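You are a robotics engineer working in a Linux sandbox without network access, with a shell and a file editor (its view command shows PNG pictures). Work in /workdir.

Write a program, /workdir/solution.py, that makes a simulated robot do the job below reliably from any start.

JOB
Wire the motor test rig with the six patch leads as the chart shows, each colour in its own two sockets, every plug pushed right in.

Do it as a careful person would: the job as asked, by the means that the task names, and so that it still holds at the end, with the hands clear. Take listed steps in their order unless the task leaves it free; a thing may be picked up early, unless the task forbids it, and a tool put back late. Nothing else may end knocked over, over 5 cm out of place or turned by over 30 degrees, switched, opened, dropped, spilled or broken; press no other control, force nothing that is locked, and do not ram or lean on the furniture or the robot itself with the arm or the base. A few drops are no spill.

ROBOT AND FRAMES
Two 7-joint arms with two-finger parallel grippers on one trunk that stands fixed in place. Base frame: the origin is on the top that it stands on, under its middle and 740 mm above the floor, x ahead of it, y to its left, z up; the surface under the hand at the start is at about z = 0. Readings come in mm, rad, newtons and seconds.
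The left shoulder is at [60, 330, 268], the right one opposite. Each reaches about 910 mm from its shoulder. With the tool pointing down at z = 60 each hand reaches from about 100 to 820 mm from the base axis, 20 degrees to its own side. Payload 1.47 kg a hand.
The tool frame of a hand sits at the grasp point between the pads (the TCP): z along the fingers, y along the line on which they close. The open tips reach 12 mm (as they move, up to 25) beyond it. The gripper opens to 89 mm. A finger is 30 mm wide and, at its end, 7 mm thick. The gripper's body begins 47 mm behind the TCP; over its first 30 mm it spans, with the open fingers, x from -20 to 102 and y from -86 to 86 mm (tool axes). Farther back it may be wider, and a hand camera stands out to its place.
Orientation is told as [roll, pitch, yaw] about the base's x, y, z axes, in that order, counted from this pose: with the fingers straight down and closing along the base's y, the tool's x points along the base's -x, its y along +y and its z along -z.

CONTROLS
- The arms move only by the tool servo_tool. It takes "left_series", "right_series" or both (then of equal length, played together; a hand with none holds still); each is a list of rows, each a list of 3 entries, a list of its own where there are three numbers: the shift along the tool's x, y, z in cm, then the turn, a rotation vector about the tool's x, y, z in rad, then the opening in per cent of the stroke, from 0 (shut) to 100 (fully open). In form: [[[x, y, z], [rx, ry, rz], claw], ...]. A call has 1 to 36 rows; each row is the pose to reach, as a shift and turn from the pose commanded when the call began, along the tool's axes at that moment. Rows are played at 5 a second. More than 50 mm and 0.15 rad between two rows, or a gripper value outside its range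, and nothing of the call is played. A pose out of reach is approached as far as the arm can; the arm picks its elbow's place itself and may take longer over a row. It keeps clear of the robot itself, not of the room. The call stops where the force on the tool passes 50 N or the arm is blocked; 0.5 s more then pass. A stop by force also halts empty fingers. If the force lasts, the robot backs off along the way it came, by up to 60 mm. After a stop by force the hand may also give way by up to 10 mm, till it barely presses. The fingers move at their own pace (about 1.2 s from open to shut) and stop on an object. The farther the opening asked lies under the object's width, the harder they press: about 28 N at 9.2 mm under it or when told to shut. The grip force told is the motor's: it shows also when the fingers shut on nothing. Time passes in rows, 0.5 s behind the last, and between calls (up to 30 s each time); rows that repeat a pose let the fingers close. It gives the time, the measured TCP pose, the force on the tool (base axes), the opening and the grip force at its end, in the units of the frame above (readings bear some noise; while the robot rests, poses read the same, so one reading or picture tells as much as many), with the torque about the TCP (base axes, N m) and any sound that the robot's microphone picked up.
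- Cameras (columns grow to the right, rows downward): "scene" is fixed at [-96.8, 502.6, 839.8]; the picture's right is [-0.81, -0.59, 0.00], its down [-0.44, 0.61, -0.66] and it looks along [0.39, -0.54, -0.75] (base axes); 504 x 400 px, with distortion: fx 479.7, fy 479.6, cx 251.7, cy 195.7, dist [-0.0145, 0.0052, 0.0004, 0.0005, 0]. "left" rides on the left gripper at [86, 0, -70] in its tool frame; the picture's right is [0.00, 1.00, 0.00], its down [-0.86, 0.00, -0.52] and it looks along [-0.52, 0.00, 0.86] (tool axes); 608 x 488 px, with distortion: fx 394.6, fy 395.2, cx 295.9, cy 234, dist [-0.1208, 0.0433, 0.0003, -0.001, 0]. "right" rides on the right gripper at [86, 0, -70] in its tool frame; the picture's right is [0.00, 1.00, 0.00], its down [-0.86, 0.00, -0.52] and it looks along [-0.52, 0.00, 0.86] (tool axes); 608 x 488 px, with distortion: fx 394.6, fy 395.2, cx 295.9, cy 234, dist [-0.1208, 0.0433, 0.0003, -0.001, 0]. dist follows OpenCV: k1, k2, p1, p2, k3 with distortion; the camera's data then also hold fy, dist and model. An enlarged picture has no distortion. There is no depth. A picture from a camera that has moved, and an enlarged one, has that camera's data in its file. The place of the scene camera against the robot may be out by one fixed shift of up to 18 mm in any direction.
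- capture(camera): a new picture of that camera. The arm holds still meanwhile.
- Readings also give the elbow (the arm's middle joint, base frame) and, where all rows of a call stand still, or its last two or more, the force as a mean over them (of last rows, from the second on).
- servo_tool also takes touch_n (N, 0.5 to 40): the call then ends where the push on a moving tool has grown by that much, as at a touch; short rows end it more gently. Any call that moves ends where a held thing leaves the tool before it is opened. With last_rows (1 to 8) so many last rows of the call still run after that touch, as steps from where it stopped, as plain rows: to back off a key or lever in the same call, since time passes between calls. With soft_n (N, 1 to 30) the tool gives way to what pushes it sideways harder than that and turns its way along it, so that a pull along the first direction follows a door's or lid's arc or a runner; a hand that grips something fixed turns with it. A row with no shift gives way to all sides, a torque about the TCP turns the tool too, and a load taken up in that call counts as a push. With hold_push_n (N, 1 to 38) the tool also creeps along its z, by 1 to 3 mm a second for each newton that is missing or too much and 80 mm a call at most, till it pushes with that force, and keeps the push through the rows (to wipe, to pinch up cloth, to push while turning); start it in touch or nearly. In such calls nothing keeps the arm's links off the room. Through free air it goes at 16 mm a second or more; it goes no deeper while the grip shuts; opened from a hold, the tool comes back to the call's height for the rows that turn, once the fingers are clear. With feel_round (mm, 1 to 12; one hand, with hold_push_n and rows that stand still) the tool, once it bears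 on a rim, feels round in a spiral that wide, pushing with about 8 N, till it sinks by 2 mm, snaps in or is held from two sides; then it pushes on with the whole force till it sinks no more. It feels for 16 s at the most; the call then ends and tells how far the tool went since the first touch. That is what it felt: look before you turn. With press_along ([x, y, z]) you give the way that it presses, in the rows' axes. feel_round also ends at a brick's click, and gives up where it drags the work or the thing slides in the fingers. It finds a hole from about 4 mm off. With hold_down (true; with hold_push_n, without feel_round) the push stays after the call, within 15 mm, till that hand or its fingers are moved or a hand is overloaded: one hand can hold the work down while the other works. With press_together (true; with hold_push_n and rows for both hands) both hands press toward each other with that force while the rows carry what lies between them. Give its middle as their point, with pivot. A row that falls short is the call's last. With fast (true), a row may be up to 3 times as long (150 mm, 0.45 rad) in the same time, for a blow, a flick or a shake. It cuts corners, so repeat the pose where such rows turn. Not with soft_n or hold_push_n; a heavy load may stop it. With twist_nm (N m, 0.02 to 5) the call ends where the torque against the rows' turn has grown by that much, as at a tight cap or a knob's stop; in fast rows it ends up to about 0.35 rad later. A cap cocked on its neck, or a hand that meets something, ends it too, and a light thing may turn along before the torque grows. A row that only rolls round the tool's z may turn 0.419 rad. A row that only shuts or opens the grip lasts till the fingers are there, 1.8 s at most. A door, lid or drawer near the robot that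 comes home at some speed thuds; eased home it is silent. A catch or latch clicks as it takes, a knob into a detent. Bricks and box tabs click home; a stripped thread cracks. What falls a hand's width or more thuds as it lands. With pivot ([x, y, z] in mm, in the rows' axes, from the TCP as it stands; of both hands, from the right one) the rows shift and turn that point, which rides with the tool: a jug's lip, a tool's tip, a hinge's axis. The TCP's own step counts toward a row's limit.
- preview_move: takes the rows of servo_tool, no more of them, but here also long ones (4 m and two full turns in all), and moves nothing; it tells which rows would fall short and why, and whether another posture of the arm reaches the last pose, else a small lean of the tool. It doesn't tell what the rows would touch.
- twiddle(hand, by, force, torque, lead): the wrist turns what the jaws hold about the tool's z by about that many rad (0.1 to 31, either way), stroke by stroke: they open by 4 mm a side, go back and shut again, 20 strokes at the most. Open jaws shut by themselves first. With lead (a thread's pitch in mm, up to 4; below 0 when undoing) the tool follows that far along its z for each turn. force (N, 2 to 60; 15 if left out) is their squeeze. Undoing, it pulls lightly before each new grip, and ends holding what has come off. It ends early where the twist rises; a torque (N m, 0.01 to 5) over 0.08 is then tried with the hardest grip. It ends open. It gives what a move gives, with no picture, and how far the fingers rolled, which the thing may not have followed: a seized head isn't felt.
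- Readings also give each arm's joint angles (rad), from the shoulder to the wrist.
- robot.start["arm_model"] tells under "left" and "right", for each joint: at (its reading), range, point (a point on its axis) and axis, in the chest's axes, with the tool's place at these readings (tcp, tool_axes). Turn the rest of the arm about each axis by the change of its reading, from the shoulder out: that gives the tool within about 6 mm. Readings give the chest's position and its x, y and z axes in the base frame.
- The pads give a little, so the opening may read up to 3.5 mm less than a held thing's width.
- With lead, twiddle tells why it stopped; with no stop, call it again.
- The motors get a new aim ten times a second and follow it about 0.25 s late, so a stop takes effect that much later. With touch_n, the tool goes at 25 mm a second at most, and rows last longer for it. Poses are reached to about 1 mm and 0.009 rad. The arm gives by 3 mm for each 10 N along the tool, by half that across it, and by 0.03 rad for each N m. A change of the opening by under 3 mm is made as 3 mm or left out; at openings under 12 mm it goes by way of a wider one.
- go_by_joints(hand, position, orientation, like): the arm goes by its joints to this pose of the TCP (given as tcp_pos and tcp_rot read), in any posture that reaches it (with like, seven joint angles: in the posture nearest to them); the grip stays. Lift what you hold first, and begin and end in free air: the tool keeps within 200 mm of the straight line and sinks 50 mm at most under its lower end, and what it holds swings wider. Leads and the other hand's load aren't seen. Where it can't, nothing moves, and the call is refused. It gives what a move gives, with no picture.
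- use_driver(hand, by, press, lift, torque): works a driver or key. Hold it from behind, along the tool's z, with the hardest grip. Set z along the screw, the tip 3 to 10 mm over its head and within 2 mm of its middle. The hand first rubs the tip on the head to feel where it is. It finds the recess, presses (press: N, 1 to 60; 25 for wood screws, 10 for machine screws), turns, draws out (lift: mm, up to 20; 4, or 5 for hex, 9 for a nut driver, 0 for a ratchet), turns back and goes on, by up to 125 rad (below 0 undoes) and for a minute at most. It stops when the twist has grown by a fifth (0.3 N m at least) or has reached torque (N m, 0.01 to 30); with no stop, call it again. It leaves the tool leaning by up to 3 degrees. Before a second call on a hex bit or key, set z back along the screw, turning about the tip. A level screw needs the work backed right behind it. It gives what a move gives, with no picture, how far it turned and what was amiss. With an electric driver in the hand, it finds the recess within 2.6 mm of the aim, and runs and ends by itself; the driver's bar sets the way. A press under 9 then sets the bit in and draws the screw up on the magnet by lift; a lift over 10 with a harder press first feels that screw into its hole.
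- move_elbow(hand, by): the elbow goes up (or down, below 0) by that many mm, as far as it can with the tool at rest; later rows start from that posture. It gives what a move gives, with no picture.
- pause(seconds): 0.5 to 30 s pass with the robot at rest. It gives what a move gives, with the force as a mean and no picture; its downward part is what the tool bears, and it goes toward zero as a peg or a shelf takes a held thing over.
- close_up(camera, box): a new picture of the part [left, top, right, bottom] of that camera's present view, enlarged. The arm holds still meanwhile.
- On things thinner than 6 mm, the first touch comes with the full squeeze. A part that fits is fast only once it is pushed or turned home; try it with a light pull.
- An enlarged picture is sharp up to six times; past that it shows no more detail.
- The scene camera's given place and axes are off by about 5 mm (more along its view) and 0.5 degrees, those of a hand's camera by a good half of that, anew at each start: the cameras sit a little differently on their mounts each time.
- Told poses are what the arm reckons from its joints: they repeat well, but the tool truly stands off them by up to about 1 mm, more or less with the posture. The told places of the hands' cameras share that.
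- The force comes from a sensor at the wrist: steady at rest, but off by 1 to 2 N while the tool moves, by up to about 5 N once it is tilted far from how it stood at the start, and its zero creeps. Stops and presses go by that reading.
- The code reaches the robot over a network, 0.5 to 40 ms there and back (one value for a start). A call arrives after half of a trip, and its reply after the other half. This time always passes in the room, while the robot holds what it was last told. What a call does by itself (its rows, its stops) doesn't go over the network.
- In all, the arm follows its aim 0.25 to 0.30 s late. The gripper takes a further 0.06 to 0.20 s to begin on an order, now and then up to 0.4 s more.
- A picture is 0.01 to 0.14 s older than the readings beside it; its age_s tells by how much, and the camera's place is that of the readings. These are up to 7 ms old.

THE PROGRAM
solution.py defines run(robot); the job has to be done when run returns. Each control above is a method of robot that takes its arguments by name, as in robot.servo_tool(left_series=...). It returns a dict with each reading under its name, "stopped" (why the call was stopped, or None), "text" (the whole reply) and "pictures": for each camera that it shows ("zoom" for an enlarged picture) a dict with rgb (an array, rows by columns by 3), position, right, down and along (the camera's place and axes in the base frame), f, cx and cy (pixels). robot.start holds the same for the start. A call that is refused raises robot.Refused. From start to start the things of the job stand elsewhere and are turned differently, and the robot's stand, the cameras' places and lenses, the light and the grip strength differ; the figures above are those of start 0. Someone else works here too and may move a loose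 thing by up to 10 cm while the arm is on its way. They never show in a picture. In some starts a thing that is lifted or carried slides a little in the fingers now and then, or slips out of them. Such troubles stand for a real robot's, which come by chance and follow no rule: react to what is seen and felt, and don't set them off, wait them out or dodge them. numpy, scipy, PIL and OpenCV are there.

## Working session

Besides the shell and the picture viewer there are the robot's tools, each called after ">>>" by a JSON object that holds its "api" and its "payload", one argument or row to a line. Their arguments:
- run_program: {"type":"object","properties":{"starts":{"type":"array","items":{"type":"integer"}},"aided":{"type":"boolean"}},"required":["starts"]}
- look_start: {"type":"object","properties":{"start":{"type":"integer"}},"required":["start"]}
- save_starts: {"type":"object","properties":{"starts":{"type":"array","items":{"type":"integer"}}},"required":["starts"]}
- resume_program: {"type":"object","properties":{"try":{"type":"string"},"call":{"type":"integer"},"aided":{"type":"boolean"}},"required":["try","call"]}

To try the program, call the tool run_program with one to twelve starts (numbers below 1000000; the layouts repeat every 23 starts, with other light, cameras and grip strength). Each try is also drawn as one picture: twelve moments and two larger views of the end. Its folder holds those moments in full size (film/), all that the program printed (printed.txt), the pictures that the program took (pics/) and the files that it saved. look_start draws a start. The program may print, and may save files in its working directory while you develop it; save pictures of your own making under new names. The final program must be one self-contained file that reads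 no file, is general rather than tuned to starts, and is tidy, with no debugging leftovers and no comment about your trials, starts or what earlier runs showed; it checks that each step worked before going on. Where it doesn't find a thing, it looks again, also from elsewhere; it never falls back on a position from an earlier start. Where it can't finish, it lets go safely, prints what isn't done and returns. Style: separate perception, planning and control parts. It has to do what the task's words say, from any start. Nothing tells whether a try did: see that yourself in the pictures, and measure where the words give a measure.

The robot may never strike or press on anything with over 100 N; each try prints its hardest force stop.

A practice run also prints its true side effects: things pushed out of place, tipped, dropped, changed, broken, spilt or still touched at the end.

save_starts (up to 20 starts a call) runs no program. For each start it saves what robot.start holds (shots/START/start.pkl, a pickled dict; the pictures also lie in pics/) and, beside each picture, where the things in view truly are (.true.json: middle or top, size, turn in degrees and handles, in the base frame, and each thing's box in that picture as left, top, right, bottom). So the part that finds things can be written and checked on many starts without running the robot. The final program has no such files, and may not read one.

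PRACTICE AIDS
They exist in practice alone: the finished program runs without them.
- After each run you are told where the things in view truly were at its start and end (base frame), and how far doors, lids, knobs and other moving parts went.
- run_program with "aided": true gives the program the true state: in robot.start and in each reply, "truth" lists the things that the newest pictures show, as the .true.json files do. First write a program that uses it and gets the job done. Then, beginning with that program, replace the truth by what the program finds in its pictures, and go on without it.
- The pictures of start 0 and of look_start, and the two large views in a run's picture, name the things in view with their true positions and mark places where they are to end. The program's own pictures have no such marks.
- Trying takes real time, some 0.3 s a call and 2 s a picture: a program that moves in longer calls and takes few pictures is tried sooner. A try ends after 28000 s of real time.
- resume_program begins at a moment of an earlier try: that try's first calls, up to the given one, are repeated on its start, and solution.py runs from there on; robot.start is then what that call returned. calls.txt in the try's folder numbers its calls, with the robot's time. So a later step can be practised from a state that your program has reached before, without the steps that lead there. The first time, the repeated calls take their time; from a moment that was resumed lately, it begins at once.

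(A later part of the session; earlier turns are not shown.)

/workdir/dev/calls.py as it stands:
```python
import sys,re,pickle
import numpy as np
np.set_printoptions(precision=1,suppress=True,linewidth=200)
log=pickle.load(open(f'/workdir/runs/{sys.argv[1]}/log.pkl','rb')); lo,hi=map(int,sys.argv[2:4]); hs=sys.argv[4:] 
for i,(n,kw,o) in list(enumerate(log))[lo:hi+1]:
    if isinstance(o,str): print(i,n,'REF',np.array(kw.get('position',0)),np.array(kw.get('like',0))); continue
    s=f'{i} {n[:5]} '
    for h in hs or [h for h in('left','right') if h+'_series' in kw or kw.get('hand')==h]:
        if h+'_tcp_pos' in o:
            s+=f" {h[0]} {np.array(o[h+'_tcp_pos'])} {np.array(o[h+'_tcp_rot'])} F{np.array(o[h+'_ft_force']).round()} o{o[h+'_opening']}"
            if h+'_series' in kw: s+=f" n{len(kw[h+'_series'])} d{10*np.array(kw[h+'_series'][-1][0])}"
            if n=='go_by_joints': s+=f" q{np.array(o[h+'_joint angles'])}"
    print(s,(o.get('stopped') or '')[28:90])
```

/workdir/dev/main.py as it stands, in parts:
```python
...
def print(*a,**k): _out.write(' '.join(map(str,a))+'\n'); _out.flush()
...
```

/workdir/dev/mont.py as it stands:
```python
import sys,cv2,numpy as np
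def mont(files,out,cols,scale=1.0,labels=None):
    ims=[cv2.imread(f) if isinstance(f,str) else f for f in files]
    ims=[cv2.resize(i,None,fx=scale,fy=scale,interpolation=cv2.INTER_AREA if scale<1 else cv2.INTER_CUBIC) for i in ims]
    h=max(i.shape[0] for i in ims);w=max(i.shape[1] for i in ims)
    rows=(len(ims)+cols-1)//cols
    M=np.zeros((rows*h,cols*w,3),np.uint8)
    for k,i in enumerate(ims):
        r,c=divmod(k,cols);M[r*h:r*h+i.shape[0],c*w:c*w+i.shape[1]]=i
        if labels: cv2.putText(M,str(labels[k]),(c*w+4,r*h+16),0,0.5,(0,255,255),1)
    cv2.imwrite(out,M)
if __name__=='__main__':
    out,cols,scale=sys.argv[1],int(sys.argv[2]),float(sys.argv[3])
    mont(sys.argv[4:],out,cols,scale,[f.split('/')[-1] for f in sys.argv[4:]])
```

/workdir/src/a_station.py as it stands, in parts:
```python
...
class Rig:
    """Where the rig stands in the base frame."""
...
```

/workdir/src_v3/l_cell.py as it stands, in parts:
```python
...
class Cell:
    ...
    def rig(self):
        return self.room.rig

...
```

```bash
cd /workdir; for s in 30 31 36 39 40 42 44 45 46 29 35 25; do echo "== $s"; grep -h "Setback\|Trace\|Error" runs/037_start$s/dbg.txt | sed 's/Setback: //' | cut -c1-110; done; grep -l "leant" runs/037_*/printed.txt
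```

```text
== 30
the pin didn't go into the socket
the left arm has no way to the plug
the left arm has no way to get there
== 31
no way to take the hanging red plug
no way to take the hanging red plug
no way to take the hanging red plug
no way to take the hanging red plug
no way to take the hanging red plug
the right hand fell 67 mm and 0.00 rad short: stopped in row 1 (left hand): the held thing left the tool; the 
the pin didn't go into the socket
== 36
no way to take the hanging blue plug
the left hand fell 7 mm and 0.02 rad short: None
the left hand fell 6 mm and 0.01 rad short: None
the left hand fell 6 mm and 0.02 rad short: None
the left hand fell 5 mm and 0.01 rad short: None
the left hand fell 6 mm and 0.02 rad short: None
the left hand fell 5 mm and 0.01 rad short: None
there is no plug in PLUS
the blue plug is not home in PLUS
== 39
something stops the fingers 8 mm too high
the right hand fell 4 mm and 0.01 rad short: None
the right hand fell 5 mm and 0.01 rad short: None
the right hand fell 4 mm and 0.02 rad short: None
the right hand fell 4 mm and 0.01 rad short: None
the right hand fell 5 mm and 0.02 rad short: None
the right hand fell 5 mm and 0.02 rad short: None
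the right hand fell 4 mm and 0.02 rad short: None
the right hand fell 4 mm and 0.01 rad short: None
there is no plug in OUT
the pin didn't go into the socket
no way to press the plug in OUT B
there is no plug in MINUS
no way to press the plug in OUT B
the pin didn't go into the socket
== 40
the pin didn't go into the socket
the blue plug is not home in PLUS
== 42
the left hand fell 130 mm and 0.18 rad short: stopped in row 7 (left hand): the held thing left the tool; the 
== 44
the right hand fell 7 mm and 0.02 rad short: None
the right hand fell 9 mm and 0.03 rad short: stopped in row 7 (left hand): the held thing left the tool; the c
the left hand fell 5 mm and 0.02 rad short: None
the left hand fell 5 mm and 0.02 rad short: None
the left hand fell 4 mm and 0.01 rad short: None
the left hand fell 4 mm and 0.01 rad short: None
the left hand fell 5 mm and 0.01 rad short: None
the left hand fell 9 mm and 0.00 rad short: stopped in row 3 (right hand): the held thing left the tool; the c
the left hand fell 5 mm and 0.01 rad short: None
the right hand fell 4 mm and 0.01 rad short: stopped in row 1 (right hand): the held thing left the tool; the 
the left hand fell 5 mm and 0.01 rad short: None
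the right hand fell 5 mm and 0.00 rad short: stopped in row 1 (right hand): the held thing left the tool; the 
no plug is to be seen on the hanging blue lead
no plug is to be seen on the hanging blue lead
no plug is to be seen on the hanging blue lead
no plug is to be seen on the hanging blue lead
no plug is to be seen on the hanging blue lead
something stops the fingers 9 mm too high
the pin didn't go into the socket
something stops the fingers 11 mm too high
something stops the fingers 11 mm too high
the lead slipped out of the fingers
the fingers shut to 0.0 mm
the red plug is not home in +12 V
the red plug is not home in +12 V
the red plug is not home in +12 V
the pin didn't go into the socket
== 45
the pin didn't go into the socket
the pin didn't go into the socket
there is no plug in MINUS
the left arm has no way to get there
the left arm has no way to get there
the right hand fell 130 mm and 0.62 rad short: stopped in row 6 (right hand): the held thing left the tool; th
no plug is to be seen on the hanging blue lead
== 46
no way to take the hanging black plug
no way to take the hanging black plug
no way to take the hanging black plug
no way to take the hanging black plug
no way to take the hanging black plug
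no plug is to be seen on the hanging white lead
no plug is to be seen on the hanging white lead
there is no plug in SPEED
something stops the fingers 12 mm too high
something stops the fingers 12 mm too high
something stops the fingers 12 mm too high
something stops the fingers 12 mm too high
something stops the fingers 12 mm too high
the fingers shut to 0.0 mm
the fingers shut to 0.0 mm
no way to take the hanging black plug
no way to take the hanging black plug
== 29
the left arm has no way to get there
the white plug is not home in PULSE
the white plug is not home in PULSE
the white plug is not home in PULSE
the white plug is not home in PULSE
== 35
no way to press the plug in OUT B
== 25
the left arm has no room to go on
no way to take the hanging black plug
the black plug is not home in GROUND
```

```bash
cd /workdir/dev; cat > hist.py <<'E'
from dbg import *
import re
for d in sorted(glob.glob('/workdir/runs/%s_start*'%sys.argv[1])):
    log=pickle.load(open(d+'/log.pkl','rb')); rig=Rig(*pickle.load(open(d+'/cal2.pkl','rb'))[0]); H={}
    for i,e in enumerate(log):
        if isinstance(e[2],str): continue
        for t in e[2].get('truth',[]) or []:
            if 'banana' in t['name']:
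                c=np.array(t['centre']); 
                for n,s in rig.sockets.items():
                    if np.linalg.norm((c-s)[:2])<7 and 44<c[2]<56:
                        h=H.setdefault(n,[])
                        if not h or abs(h[-1][1]-c[2])>0.15: h.append((i,c[2],t.get('tilt')))
    print(d[-7:],' '.join('%s:%.1f'%(n,h[-1][1]) for n,h in H.items()))
    for n,h in H.items():
        if h[-1][1]>46.35: print('    ',n,h[-6:])
E
python3 hist.py 037
```

```text
start25 PLUS:46.0 OUT A:46.0 POWER:46.0 OUT:46.0 IN:46.0 +12 V:46.0 GROUND:46.0 0 V:46.0 SPEED:46.0 PULSE:46.0
start29 +12 V:46.0 IN:46.0 POWER:46.0 OUT:46.0 OUT A:46.0 PLUS:46.0 GROUND:46.0 0 V:46.0 PULSE:46.0 SPEED:46.0
start30 +12 V:46.0 IN:46.0 0 V:46.0 GROUND:46.0 OUT A:46.0 PLUS:46.0 POWER:46.0 OUT:46.0 SPEED:46.0 PULSE:46.0
start31 OUT:46.0 POWER:46.0 OUT A:46.0 PLUS:46.0 +12 V:46.0 IN:46.0 GROUND:46.0 0 V:46.0 SPEED:46.0 PULSE:46.0
start35 +12 V:46.0 IN:46.0 PLUS:46.0 OUT A:46.0 OUT:46.0 POWER:46.0 OUT B:46.0 MINUS:46.0 0 V:46.0 GROUND:46.0 SPEED:46.0 PULSE:46.0
start36 PLUS:46.0 OUT A:46.0 POWER:46.0 OUT:46.0 IN:46.0 +12 V:46.0 0 V:46.0 GROUND:46.0 SPEED:46.0 PULSE:46.0
start39 +12 V:46.0 IN:47.0 OUT A:46.0 PLUS:46.0 POWER:46.0 OUT:46.0 OUT B:46.0 MINUS:46.0 0 V:46.0 GROUND:46.0 PULSE:47.0 SPEED:46.0
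     IN [(183, np.float64(51.0), 0), (194, np.float64(50.0), 1), (195, np.float64(46.0), 1), (482, np.float64(47.0), 5), (483, np.float64(46.0), 1), (492, np.float64(47.0), 5)]
     PULSE [(1194, np.float64(46.0), 0), (1214, np.float64(47.0), 2), (1217, np.float64(46.0), 1), (1223, np.float64(47.0), 1), (1225, np.float64(46.0), 1), (1233, np.float64(47.0), 1)]
start40 IN:46.0 +12 V:46.0 PLUS:46.0 OUT A:46.0 POWER:46.0 OUT:46.0 MINUS:46.0 GROUND:46.0 0 V:46.0 SPEED:46.0 PULSE:46.0 OUT B:46.0
start42 SPEED:46.0 PULSE:46.0 IN:46.0 +12 V:46.0 PLUS:46.0 OUT A:46.0 POWER:46.0 OUT:46.0 GROUND:46.0 0 V:46.0
start44 MINUS:46.0 POWER:46.0 OUT:46.0 OUT A:46.0 PLUS:46.0 PULSE:46.0 SPEED:48.0 +12 V:46.0 IN:46.0
     SPEED [(874, np.float64(52.0), 1), (882, np.float64(51.0), 1), (884, np.float64(50.0), 1), (885, np.float64(47.0), 1), (890, np.float64(46.0), 3), (1517, np.float64(48.0), 1)]
start45 IN:46.0 +12 V:46.0 GROUND:46.0 0 V:46.0 MINUS:46.0 OUT B:46.0 PULSE:46.0 SPEED:46.0 OUT A:46.0 PLUS:46.0 POWER:46.0 OUT:46.0
start46 OUT A:46.0 PLUS:46.0 POWER:46.0 OUT:46.0 IN:46.0 +12 V:46.0 SPEED:46.0 PULSE:46.0 0 V:46.0 GROUND:46.0
```

```bash
cd /workdir/dev; cat > h2.py <<'E'
from dbg import *
d='/workdir/runs/'+sys.argv[1]; n=sys.argv[2]
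log=pickle.load(open(d+'/log.pkl','rb')); rig=Rig(*pickle.load(open(d+'/cal2.pkl','rb'))[0]); last=None; s=rig.sockets[n]
for i,e in enumerate(log):
    if isinstance(e[2],str): continue
    for t in e[2].get('truth',[]) or []:
        if 'banana' in t['name']:
            c=np.array(t['centre'])
            if np.linalg.norm((c-s)[:2])<9 and 40<c[2]<60:
                k=(tuple(c),t['tilt'],t['yaw'])
                if k!=last: print(i,e[0][:5],*c,'t',t['tilt'],'y',t['yaw'],end=' | ')
                last=k
print(); print(t)
E
python3 h2.py 037_start39 IN; python3 h2.py 037_start39 PULSE; python3 h2.py 037_start44 SPEED; cd ..; grep standing runs/037_start39/dbg.txt | cut -c1-120; python3 dev/show.py 037_start39 1150 1250
```

```text
179 servo 334.0 -212.0 56.0 t 0 y 9.0 | 180 servo 334.0 -212.0 55.0 t 0 y 9.0 | 181 servo 334.0 -212.0 53.0 t 0 y 9.0 | 182 servo 334.0 -212.0 52.0 t 0 y 9.0 | 183 servo 334.0 -212.0 51.0 t 0 y 9.0 | 184 servo 334.0 -213.0 51.0 t 0 y 9.0 | 185 servo 334.0 -212.0 51.0 t 0 y 9.0 | 190 servo 334.0 -213.0 51.0 t 0 y 9.0 | 191 servo 334.0 -213.0 51.0 t 1 y 9.0 | 192 servo 334.0 -212.0 51.0 t 2 y 9.0 | 194 servo 334.0 -213.0 50.0 t 1 y 9.0 | 195 servo 334.0 -213.0 46.0 t 1 y 9.0 | 199 servo 334.0 -212.0 46.0 t 1 y 8.0 | 201 servo 334.0 -213.0 46.0 t 1 y 8.0 | 463 servo 334.0 -213.0 46.0 t 0 y 8.0 | 472 servo 333.0 -214.0 46.0 t 5 y 7.0 | 473 servo 334.0 -213.0 46.0 t 1 y 10.0 | 482 servo 333.0 -214.0 47.0 t 5 y 5.0 | 483 servo 334.0 -213.0 46.0 t 1 y 10.0 | 492 servo 333.0 -214.0 47.0 t 5 y 4.0 | 493 servo 334.0 -213.0 47.0 t 1 y 8.0 | 503 servo 334.0 -214.0 47.0 t 5 y 2.0 | 504 servo 334.0 -213.0 47.0 t 1 y 7.0 | 513 servo 333.0 -214.0 47.0 t 5 y 1.0 | 514 servo 334.0 -213.0 47.0 t 1 y 7.0 | 524 servo 334.0 -214.0 47.0 t 5 y 1.0 | 525 servo 334.0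 -213.0 47.0 t 1 y 6.0 | 534 servo 334.0 -214.0 47.0 t 4 y 1.0 | 535 servo 333.0 -213.0 47.0 t 2 y 5.0 | 536 servo 334.0 -213.0 47.0 t 2 y 5.0 | 544 servo 334.0 -213.0 47.0 t 1 y 5.0 | 
{'name': 'green banana plug', 'centre': [264.0, -416.0, 46.0], 'size': [20.0, 12.0, 40.0], 'yaw': 57.0, 'tilt': 0, 'foot_top_z': [26.0, 66.0]}
1174 servo 198.0 -112.0 53.0 t 2 y 179.0 | 1177 servo 198.0 -112.0 52.0 t 2 y 179.0 | 1178 servo 198.0 -111.0 52.0 t 2 y 179.0 | 1179 servo 198.0 -111.0 51.0 t 2 y 179.0 | 1180 servo 198.0 -111.0 51.0 t 1 y 179.0 | 1181 servo 198.0 -111.0 51.0 t 2 y 179.0 | 1183 servo 198.0 -110.0 52.0 t 1 y 165.0 | 1184 servo 199.0 -110.0 52.0 t 1 y 163.0 | 1189 servo 198.0 -110.0 52.0 t 1 y 163.0 | 1191 servo 198.0 -110.0 52.0 t 2 y 163.0 | 1192 servo 198.0 -111.0 52.0 t 3 y 163.0 | 1193 servo 198.0 -110.0 51.0 t 1 y 163.0 | 1194 servo 198.0 -110.0 46.0 t 0 y 163.0 | 1198 servo 198.0 -110.0 46.0 t 1 y 163.0 | 1200 servo 198.0 -110.0 46.0 t 0 y 163.0 | 1214 servo 201.0 -108.0 47.0 t 2 y 104.0 | 1215 servo 205.0 -108.0 47.0 t 1 y 52.0 | 1217 servo 205.0 -109.0 46.0 t 1 y 41.0 | 1223 servo 205.0 -109.0 47.0 t 1 y 40.0 | 1225 servo 205.0 -109.0 46.0 t 1 y 40.0 | 1233 servo 205.0 -109.0 47.0 t 1 y 36.0 | 1234 servo 205.0 -109.0 47.0 t 1 y 34.0 | 
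{'name': 'green banana plug', 'centre': [264.0, -416.0, 46.0], 'size': [20.0, 12.0, 40.0], 'yaw': 57.0, 'tilt': 0, 'foot_top_z': [26.0, 66.0]}
865 servo 244.0 -114.0 56.0 t 0 y 161.0 | 866 servo 244.0 -114.0 55.0 t 0 y 161.0 | 867 servo 244.0 -114.0 54.0 t 0 y 161.0 | 868 servo 244.0 -114.0 53.0 t 0 y 161.0 | 869 servo 244.0 -114.0 52.0 t 1 y 161.0 | 870 servo 244.0 -114.0 52.0 t 0 y 161.0 | 871 servo 244.0 -114.0 51.0 t 1 y 161.0 | 872 servo 245.0 -114.0 51.0 t 1 y 161.0 | 873 servo 244.0 -114.0 51.0 t 1 y 161.0 | 874 servo 244.0 -114.0 52.0 t 1 y 161.0 | 875 servo 244.0 -114.0 52.0 t 1 y 159.0 | 881 servo 245.0 -114.0 52.0 t 1 y 159.0 | 882 servo 245.0 -114.0 51.0 t 1 y 159.0 | 883 servo 245.0 -113.0 51.0 t 2 y 159.0 | 884 servo 245.0 -113.0 50.0 t 1 y 159.0 | 885 servo 244.0 -114.0 47.0 t 1 y 159.0 | 886 servo 244.0 -114.0 47.0 t 2 y 161.0 | 888 servo 244.0 -114.0 47.0 t 1 y 162.0 | 889 servo 245.0 -114.0 47.0 t 2 y 162.0 | 890 servo 245.0 -113.0 46.0 t 3 y 162.0 | 891 servo 244.0 -114.0 46.0 t 2 y 162.0 | 892 servo 244.0 -114.0 46.0 t 1 y 163.0 | 893 servo 244.0 -114.0 46.0 t 2 y 163.0 | 900 go_by 245.0 -114.0 46.0 t 2 y 163.0 | 1517 servo 244.0 -115.0 48.0 t 1 y -174.0 | 
{'name': 'green banana plug', 'centre': [308.0, -267.0, 46.0], 'size': [20.0, 12.0, 40.0], 'yaw': 155.0, 'tilt': 0, 'foot_top_z': [26.0, 66.0]}
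[570 937s] standing yellow d026 at [-31.8  52.1  50.2] tilt 1 boot -1 score 0.74
[878 1459s] standing green d038 at [-82.  -52.   50.6] tilt 2 boot -2 score 0.73
[1264 2113s] standing white d054 at [-78.2 153.8  50.5] tilt 3 boot 3 score 0.55
[1270 2119s] standing black d055 at [-28.1 154.3  50.6] tilt 1 boot -1 score 0.49
[1276 2125s] standing red d056 at [ 21.9 154.   50.9] tilt 1 boot 1 score 0.73
[1282 2131s] standing black d057 at [-82.3  52.   50.6] tilt 1 boot 1 score 0.61
[1288 2137s] standing white d058 at [-82.2  -0.2  51.6] tilt 3 boot 1 score 0.63
[1294 2143s] standing green d059 at [-82.  -52.   51.1] tilt 1 boot 1 score 0.78
[1300 2150s] standing yellow d060 at [-32.1  52.1  50.5] tilt 1 boot 1 score 0.73
[1306 2156s] standing blue d061 at [-32.2 -51.9  50.2] tilt 1 boot 1 score 0.41
[1337 2186s] standing blue d062 at [-32.2 -52.   50.8] tilt 3 boot 1 score 0.55
[1343 2192s] standing red d063 at [49.7 51.8 51.2] tilt 2 boot 2 score 0.73
[1349 2198s] standing yellow d064 at [ 49.9 -52.   50.3] tilt 1 boot -0 score 0.73
[1355 2205s] standing blue d065 at [ -78.2 -154.1   51.7] tilt 2 boot 0 score 0.67
[1361 2210s] standing green d066 at [ -18.2 -153.9   50.7] tilt 3 boot -3 score 0.73

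1154/1928s hanging white [27 -35 -151] d050 t94 b86 s0.60; catch 0.6  slant 35 [-0.8 -0. -0.5]; nearer [0.9 2.9 0.2] 2 d051 t95 b85 s0.51; sh 11; descent 4.9 12 22; slow plan_descent 6; dep -1.6; feel 7.5 [-0.89 -1.22] [-0.9 2.4 -0.7]; stood 8.9; IN white PULSE; press 0.1; SEATED PULSE 11; inspect 1.0 [9.6 0.5] d052 t18 b-0 s0.46; dep -0.2; feel 3.4 [-4.15 3.71] [-1.3 -4.2 6.3]; stood 2.4
1222/2064s Setback: the pin didn't go into the socket; inspect 0.9 [1.6 -0.2] d053 t5 b-0 s0.48; dep 6.1; stood 10; IN white SPEED
```

```bash
cd /workdir; python3 dev/show.py 037_start39 400 545 | cut -c1-700; python3 dev/calls.py 037_start39 455 484 left right | cut -c1-220
```

```text
413/687s hanging yellow [-18 10 -157] d017 t83 b83 s0.62; slow plan_catch 6; catch 1.2  slant 35 [-0.8 -0. -0.5]; nearer [-1.0 3.4 -1.3] 1 d018 t82 b82 s0.74; sh 11; descent 1.2 8 1; dep 10; stood 14; IN yellow POWER; press -0.1; SEATED POWER 5; inspect 3.1 [21 -10] d019 t48 b43 s0.42
471/784s Setback: the right hand fell 4 mm and 0.01 rad short: None; inspect 2.6 [21 -9.0] d020 t47 b43 s0.41
481/801s Setback: the right hand fell 5 mm and 0.01 rad short: None; inspect 2.7 [21 -9.7] d021 t50 b45 s0.40
491/818s Setback: the right hand fell 4 mm and 0.02 rad short: None
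491/818s Setback: the right hand fell 4 mm and 0.01 rad short: None; inspect 2.6 [21 -10] d022 t51 b45 s0.39
502/837s Setback: the right hand fell 5 mm and 0.02 rad short: None; inspect 2.6 [22 -10] d023 t51 b46 s0.42
512/855s Setback: the right hand fell 5 mm and 0.02 rad short: None
512/855s Setback: the right hand fell 4 mm and 0.02 rad short: None; inspect 2.7 [19 -10] d024 t51 b46 s0.40
523/874s Setback: the right hand fell 4 mm and 0.01 rad short: None; inspect 2.7 [17 -10] d025 t47 b42 s0.37; dep 8.2; stood 7.8; IN yellow OUT
455 servo  l [ 248.1 -212.    90.5] [ 0.  -0.  -0.5] F[-1.  4. 12.] o0.0 n1 d[0.3 0.3 3.3] r [ 241.3 -356.3  129.7] [-0.   0.9 -1.6] F[-0.  1. -1.] o12.2 
456 servo  l [ 247.8 -209.9   90.8] [-0.  -0.  -0.5] F[ 0. -2.  5.] o0.0 n1 d[ 1.2  1.1 -4.3] r [ 241.3 -356.3  129.6] [-0.   0.9 -1.6] F[ 0.  1. -1.] o12.2 
457 servo  l [ 247.7 -209.7   90.8] [ 0.  -0.  -0.5] F[ 0. -2.  2.] o0.0 n1 d[-0.5 -0.5 -1.6] r [ 241.3 -356.3  129.6] [-0.   0.9 -1.6] F[ 0.  1. -1.] o12.2 
458 servo  l [ 247.8 -210.2   90.8] [ 0.  -0.  -0.5] F[0. 0. 3.] o0.0 n1 d[-0.4 -0.4 -0.8] r [ 241.3 -356.3  129.6] [-0.   0.9 -1.6] F[ 0.  1. -1.] o12.2 
459 servo  l [ 247.9 -210.1   90.8] [ 0.  -0.  -0.5] F[ 0. -1.  1.] o0.0 n1 d[ 0.   0.1 -1. ] r [ 241.3 -356.3  129.6] [-0.   0.9 -1.6] F[ 0.  1. -1.] o12.2 
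460 servo  l [ 247.9 -209.7  221.2] [ 0.  -0.  -0.5] F[ 0.  0. -0.] o0.0 n5 d[  -0.2    0.5 -130. ] r [ 241.3 -356.3  129.6] [-0.   0.9 -1.6] F[ 0.  1. -1.] o12.2 
461 go_by  l [330.2 541.2 540.4] [-0.1 -0.1  1.8] F[ 0. -0. -0.] o0.0 q[-0.7 -0.4  0.   1.5 -0.   1.8 -2. ] r [ 241.3 -356.2  129.6] [-0.   0.9 -1.6] F[-0.  1. -1.] o12.2 q[-0.7 -0.3 -0.2  2.8  0.5  1.4 -2.7] 
462 go_by  l [247.8 564.9 564.1] [-0.2 -0.1  2. ] F[ 0. -0. -0.] o0.0 q[-0.8 -0.5 -0.   1.5 -0.   1.9 -2. ] r [ 241.3 -356.3  129.6] [-0.   0.9 -1.6] F[-0.  1. -1.] o12.2 q[-0.7 -0.3 -0.2  2.8  0.5  1.4 -2.7] 
463 servo  l [247.7 565.1 564.5] [-0.2 -0.1  2. ] F[ 0. -0. -0.] o0.0 r [ 271.2 -300.6  140.5] [ 0.   0.6 -1.6] F[-0.  1. -1.] o12.2 n7 d[43.1 30.6 36.3] 
464 servo  l [247.7 565.1 564.5] [-0.2 -0.1  2. ] F[ 0. -0. -0.] o0.0 r [ 307.6 -292.6  126.7] [-0.   0.4 -1.6] F[-0.  1. -1.] o12.2 n7 d[-1.5 35.3 16.2] 
465 servo  l [247.7 565.  564.5] [-0.2 -0.1  2. ] F[ 0. -0. -0.] o0.0 r [ 306.2 -293.3  138.2] [-0.   0.4 -1.6] F[-0.  1. -1.] o12.2 n1 d[  4.1  -0.  -11.3] 
466 go_by  l [507.4 144.6 521.8] [0.3 0.3 2.6] F[0. 0. 0.] o0.0 q[ 0.   0.   0.2  1.2  0.4  1.7 -0.3] r [ 306.6 -292.5  139.1] [-0.   0.4 -1.6] F[ 0.  1. -1.] o12.2 q[-0.4 -0.7  0.3  2.9  0.6  1.1 -2.1] 
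467 go_by  l [ 431.5 -175.8  331.8] [ 0.4 -0.4 -3.1] F[ 0.  0. -0.] o0.0 q[ 0.8  0.5 -0.   1.2  0.5  1.5  0.8] r [ 306.5 -292.7  139.1] [-0.   0.4 -1.6] F[ 0.  1. -1.] o12.2 q[-0.4 -0.7  0.3  2.9  0.6  1.1 -2.1] 
468 pause  l [ 431.8 -175.2  331.9] [ 0.4 -0.3 -3.1] F[ 0.  0. -0.] o0.0 r [ 306.6 -292.6  139. ] [-0.   0.4 -1.6] F[ 0.  0. -1.] o12.2 
469 close  
470 go_by  l [456.3 275.5 666.3] [ 0.8  0.1 -2.3] F[-0.  0. -0.] o0.0 q[-0.2 -0.4  0.   1.5  0.5  1.5  0.8] r [ 306.6 -293.3  138.8] [-0.   0.4 -1.6] F[-0.  1. -1.] o12.2 q[-0.4 -0.7  0.3  2.9  0.6  1.1 -2.1] 
471 go_by  l [246.9 564.9 564.4] [ 0.1  0.1 -1.5] F[ 0. -0. -0.] o0.0 q[-0.9 -0.4 -0.   1.5 -0.   1.9  0.8] r [ 306.6 -293.3  138.8] [-0.   0.4 -1.6] F[ 0.  1. -1.] o12.2 q[-0.4 -0.7  0.3  2.9  0.6  1.1 -2.1] 
472 servo  l [246.9 564.9 564.3] [ 0.1  0.1 -1.5] F[ 0. -0. -0.] o0.0 r [ 329.4 -339.9  108.6] [-0.   0.4 -1.6] F[-0. 11. -3.] o12.2 n3 d[-56.1  23.5   8.9] 
473 servo  l [246.9 564.9 564.3] [ 0.1  0.1 -1.5] F[ 0. -1. -0.] o0.0 r [ 300.4 -292.1  133.6] [-0.   0.3 -1.6] F[ 0.  1. -1.] o12.2 n7 d[ 55.7 -29.6  -4.3] 
474 servo  l [246.9 564.9 564.3] [ 0.1  0.1 -1.5] F[ 0. -1. -0.] o0.0 r [ 306.8 -291.5  127.4] [ 0.   0.3 -1.6] F[-0.  1. -0.] o12.2 n7 d[-2.6  6.1  6.7] 
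475 servo  l [246.9 564.9 564.3] [ 0.1  0.1 -1.5] F[ 0. -0. -0.] o0.0 r [ 306.6 -292.1  138.6] [ 0.   0.3 -1.6] F[-0.  1. -1.] o12.2 n1 d[  4.1   0.1 -11.3] 
476 go_by  l [547.5 151.9 378.8] [ 0.  -0.3 -2. ] F[0. 0. 0.] o0.0 q[-0.2  0.2  0.5  1.4  0.2  1.6  1.4] r [ 306.6 -291.9  138.6] [ 0.   0.3 -1.6] F[-0.  1. -1.] o12.2 q[-0.4 -0.7  0.3  2.9  0.6  1.1 -2.1] 
477 go_by  l [ 432.6 -174.   331.6] [ 0.4 -0.3 -3.1] F[ 0. -0. -0.] o0.0 q[0.2 0.6 0.9 1.2 0.  1.4 1. ] r [ 306.4 -292.2  138.6] [ 0.   0.3 -1.6] F[-0.  1. -1.] o12.2 q[-0.4 -0.7  0.3  2.9  0.6  1.1 -2.1] 
478 pause  l [ 432.4 -173.5  332.4] [ 0.4 -0.3 -3.1] F[ 0.  0. -0.] o0.0 r [ 306.6 -292.   138.6] [ 0.   0.3 -1.6] F[-0.  1. -1.] o12.2 
479 close  
480 go_by  l [ 451.  -120.9  479.5] [ 0.5 -0.1 -3.1] F[ 0.  0. -0.] o0.0 q[0.  0.3 0.9 1.2 0.1 1.4 1. ] r [ 306.5 -292.2  138.7] [ 0.   0.3 -1.6] F[-0.  1. -1.] o12.2 q[-0.4 -0.7  0.3  2.9  0.6  1.1 -2.1] 
481 go_by  l [247.6 564.4 563.8] [ 0.2  0.1 -1.2] F[ 0. -0. -0.] o0.0 q[-0.9 -0.5 -0.   1.5 -0.   1.9  1. ] r [ 306.5 -292.2  138.6] [ 0.   0.3 -1.6] F[ 0.  1. -1.] o12.2 q[-0.4 -0.7  0.3  2.9  0.6  1.1 -2.1] 
482 servo  l [247.4 564.5 563.9] [ 0.2  0.1 -1.2] F[ 0. -0. -0.] o0.0 r [ 328.4 -339.6  110. ] [-0.   0.4 -1.6] F[ 0. 11. -3.] o12.2 n3 d[-56.8  23.4   7.5] 
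483 servo  l [247.4 564.6 563.8] [ 0.2  0.1 -1.2] F[ 0. -0. -0.] o0.0 r [ 300.7 -292.4  134.4] [ 0.   0.3 -1.6] F[-0.  0. -1.] o12.2 n7 d[ 55.2 -28.7  -3.5] 
484 servo  l [247.4 564.5 563.9] [ 0.2  0.1 -1.2] F[ 0. -0. -0.] o0.0 r [ 307.6 -292.7  126.8] [ 0.   0.3 -1.6] F[-0.  1. -1.] o12.2 n7 d[-2.6  5.8  7.6] 
```

```bash
cd /workdir; python3 dev/show.py 037_start36 90 330 | cut -c1-600; python3 dev/show.py 037_start44 90 560 | cut -c1-600
```

```text
96/167s measure blue d002 [-152 -227 5.6] t90 b2 s0.71; g-; lift blue right pinch 4.3 ; sh 3.9
121/215s hanging blue [14 -38 -141] d003 t111 b66 s0.68; catch 0.8  slant 35 [-0.8 0. -0.5]; nearer [-0.1 -0.4 -0.4] 1 d004 t112 b65 s0.78; sh 11
154/268s hanging blue [-6. -18 -146] d005 t76 b61 s0.62
154/268s Setback: no way to take the hanging blue plug
172/296s hanging blue [15 9. -145] d006 t78 b67 s0.69; catch 0.8  slant 0 [-1. 0. -0.]; nearer [-1.5 0.5 -1.2] 3 d007 t76 b67 s0.74; sh 11; descent 3.4 16 12; dep 8.1; stood 12; IN blue PLUS; press 0.1; SEATED PLUS 1; inspect 3.6 [0.6 -0.1] d008 t1 b1 s0.63
226/390s Setback: the left hand fell 7 mm and 0.02 rad short: None
226/390s Setback: the left hand fell 6 mm and 0.01 rad short: None; inspect 3.3 [0.0 0.2] d009 t0 b0 s0.63
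235/407s Setback: the left hand fell 6 mm and 0.02 rad short: None
235/407s Setback: the left hand fell 5 mm and 0.01 rad short: None; inspect 3.3 [0.1 -0.] d010 t0 b-0 s0.64
244/424s Setback: the left hand fell 6 mm and 0.02 rad short: None
244/424s Setback: the left hand fell 5 mm and 0.01 rad short: None; inspect 3.3 [0.2 0.1] d011 t0 b0 s0.63; dep 6.9; stood 10; IN blue OUT A; press -0.2; SEATED OUT A 2
291/485s search yellow 176,-302 .74 -15,-298 .66 | green 95,-408 .80 -68,-423 .76 []
300/498s measure green d012 [95 -408 5.9] t90 b0 s0.78; g2.29
310/514s measure green d013 [-68 -422 5.5] t91 b1 s0.73; g-; lift green right plug 4.4 ; sh 12
; sh 12
113/196s hanging red [27 8. -91] d003 t107 b-63 s0.62; catch 3.4  slant 20 [0.9 0.2 0.3]; nearer [-0.3 -0.9 0.2] 2 d004 t107 b-64 s0.58; sh 11; descent 2.7 16 1
123/216s Setback: the right hand fell 7 mm and 0.02 rad short: None; descent 2.1 16 1
127/230s Setback: the right hand fell 9 mm and 0.03 rad short: stopped in row 7 (left hand): the held thing left the tool; the commanded pose is now the measured one
150/268s hanging red [30 -15 -76] d005 t127 b52 s0.67; catch 1.5  slant 45 [-0.7 -0. -0.7]; nearer [0.1 0.7 0.3] 1 d006 t127 b52 s0.69; sh 11; descent 1.5 16 1
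161/295s Setback: the left hand fell 5 mm and 0.02 rad short: None; descent 1.5 15 1
163/306s Setback: the left hand fell 5 mm and 0.02 rad short: None; descent 0.5 16 1
166/317s Setback: the left hand fell 4 mm and 0.01 rad short: None; descent 0.5 16 1
167/322s Setback: the left hand fell 4 mm and 0.01 rad short: None; descent 0.6 10 1
173/336s Setback: the left hand fell 5 mm and 0.01 rad short: None; descent 0.6 10 1
179/350s Setback: the left hand fell 9 mm and 0.00 rad short: stopped in row 3 (right hand): the held thing left the tool; the commanded pose is now the measured one; descent 0.5 9 1
183/361s Setback: the left hand fell 5 mm and 0.01 rad short: None; descent 0.6 10 1
189/375s Setback: the right hand fell 4 mm and 0.01 rad short: stopped in row 1 (right hand): the held thing left the tool; the commanded pose is now the measured one; descent 0.6 10 1
190/381s Setback: the left hand fell 5 mm and 0.01 rad short: None; descent 0.6 10 1
196/395s Setback: the right hand fell 5 mm and 0.00 rad short: stopped in row 1 (right hand): the held thing left the tool; the commanded pose is now the measured one
217/432s search yellow -25,-295 .75 167,-305 .73 | blue 62,-227 .69 -121,-226 .69 | green 25,-323 .83 -177,-359 .76 [green>yellow]
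226/446s measure blue d007 [61 -227 6.2] t88 b64 s0.74; g-
235/458s measure blue d008 [-120 -227 12] t123 b-11 s0.77; g-; lift blue right cable 5.1 ; sh 1.4
257/499s hanging blue [13 20 -105] d009 t178 b2 s0.19
257/499s Setback: no plug is to be seen on the hanging blue lead
277/544s hanging blue [-22 -8. -83] d010 t173 b-5 s0.17
277/544s Setback: no plug is to be seen on the hanging blue lead
296/584s hanging blue [13 20 -109] d011 t84 b-48 s0.14
296/584s Setback: no plug is to be seen on the hanging blue lead
316/626s hanging blue [-23 -3. -82] d012 t176 b4 s0.18
316/626s Setback: no plug is to be seen on the hanging blue lead
336/667s hanging blue [19 24 -80] d013 t86 b74 s0.16
336/667s Setback: no plug is to be seen on the hanging blue lead
353/705s search yellow -25,-296 .77 166,-305 .73 | blue 104,-295 .76 18,-295 .75 | green 24,-323 .80 -178,-360 .72 [blue>yellow]
363/726s measure green d014 [-177 -359 6.6] t75 b1 s0.79; g0.96
372/740s measure green d015 [25 -323 27] t75 b4 s0.82; g3.19; lift green right plug 4.5 ; sh 11
396/781s hanging green [3. 29 -143] d017 t99 b81 s0.63; catch 0.7  slant 0 [-1. -0. -0.]; nearer [-1.0 -1.8 -1.8] 3 d018 t96 b84 s0.73; sh 11; descent 3.9 16 24; slow plan_descent 7; dep 7.5; stood 13; IN green OUT B; press 0.2; SEATED OUT B 1; inspect 3.0 [-6.0 -0.3] d019 t11 b-1 s0.71; dep 1.5; feel 10 [-1.18 -1.62] [-0.4 0. -0.4]; stood 10; IN green MINUS; press -0.0; SEATED MINUS 2
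486/910s search yellow -25,-296 .76 166,-306 .70 | blue 19,-295 .77 105,-294 .72 [blue>yellow]
495/925s measure blue d020 [104 -295 25] t91 b88 s0.72; g3.3; lift blue right plug 4.0 
499/933s Setback: something stops the fingers 9 mm too high
510/946s search yellow -25,-296 .76 165,-304 .64 | blue 106,-296 .78 20,-295 .72 [blue>yellow, yellow>blue]
519/960s measure yellow d022 [-25 -295 24] t90 b-11 s0.74; g1.49; lift yellow right plug 2.7 ; sh 11
541/998s hanging yellow [-21 -10 -144] d024 t93 b31 s0.50; catch 0.4  slant 20 [-0.9 -0. -0.3]; nearer [1.7 -1.7 0.1] 2 d025 t91 b31 s0.63; sh 11; descent 3.8 10 1; dep 10
```

```bash
cd /workdir/runs; python3 ../dev/mont.py ../view/a.png 2 1.0 037_start39/d017* 037_start39/d018* 037_start39/d019* 037_start39/d026* 037_start36/d008* 037_start36/d006* 037_start44/d003* 037_start44/d005* 037_start44/d009* 037_start44/d011*
```

```text
(no output)
```

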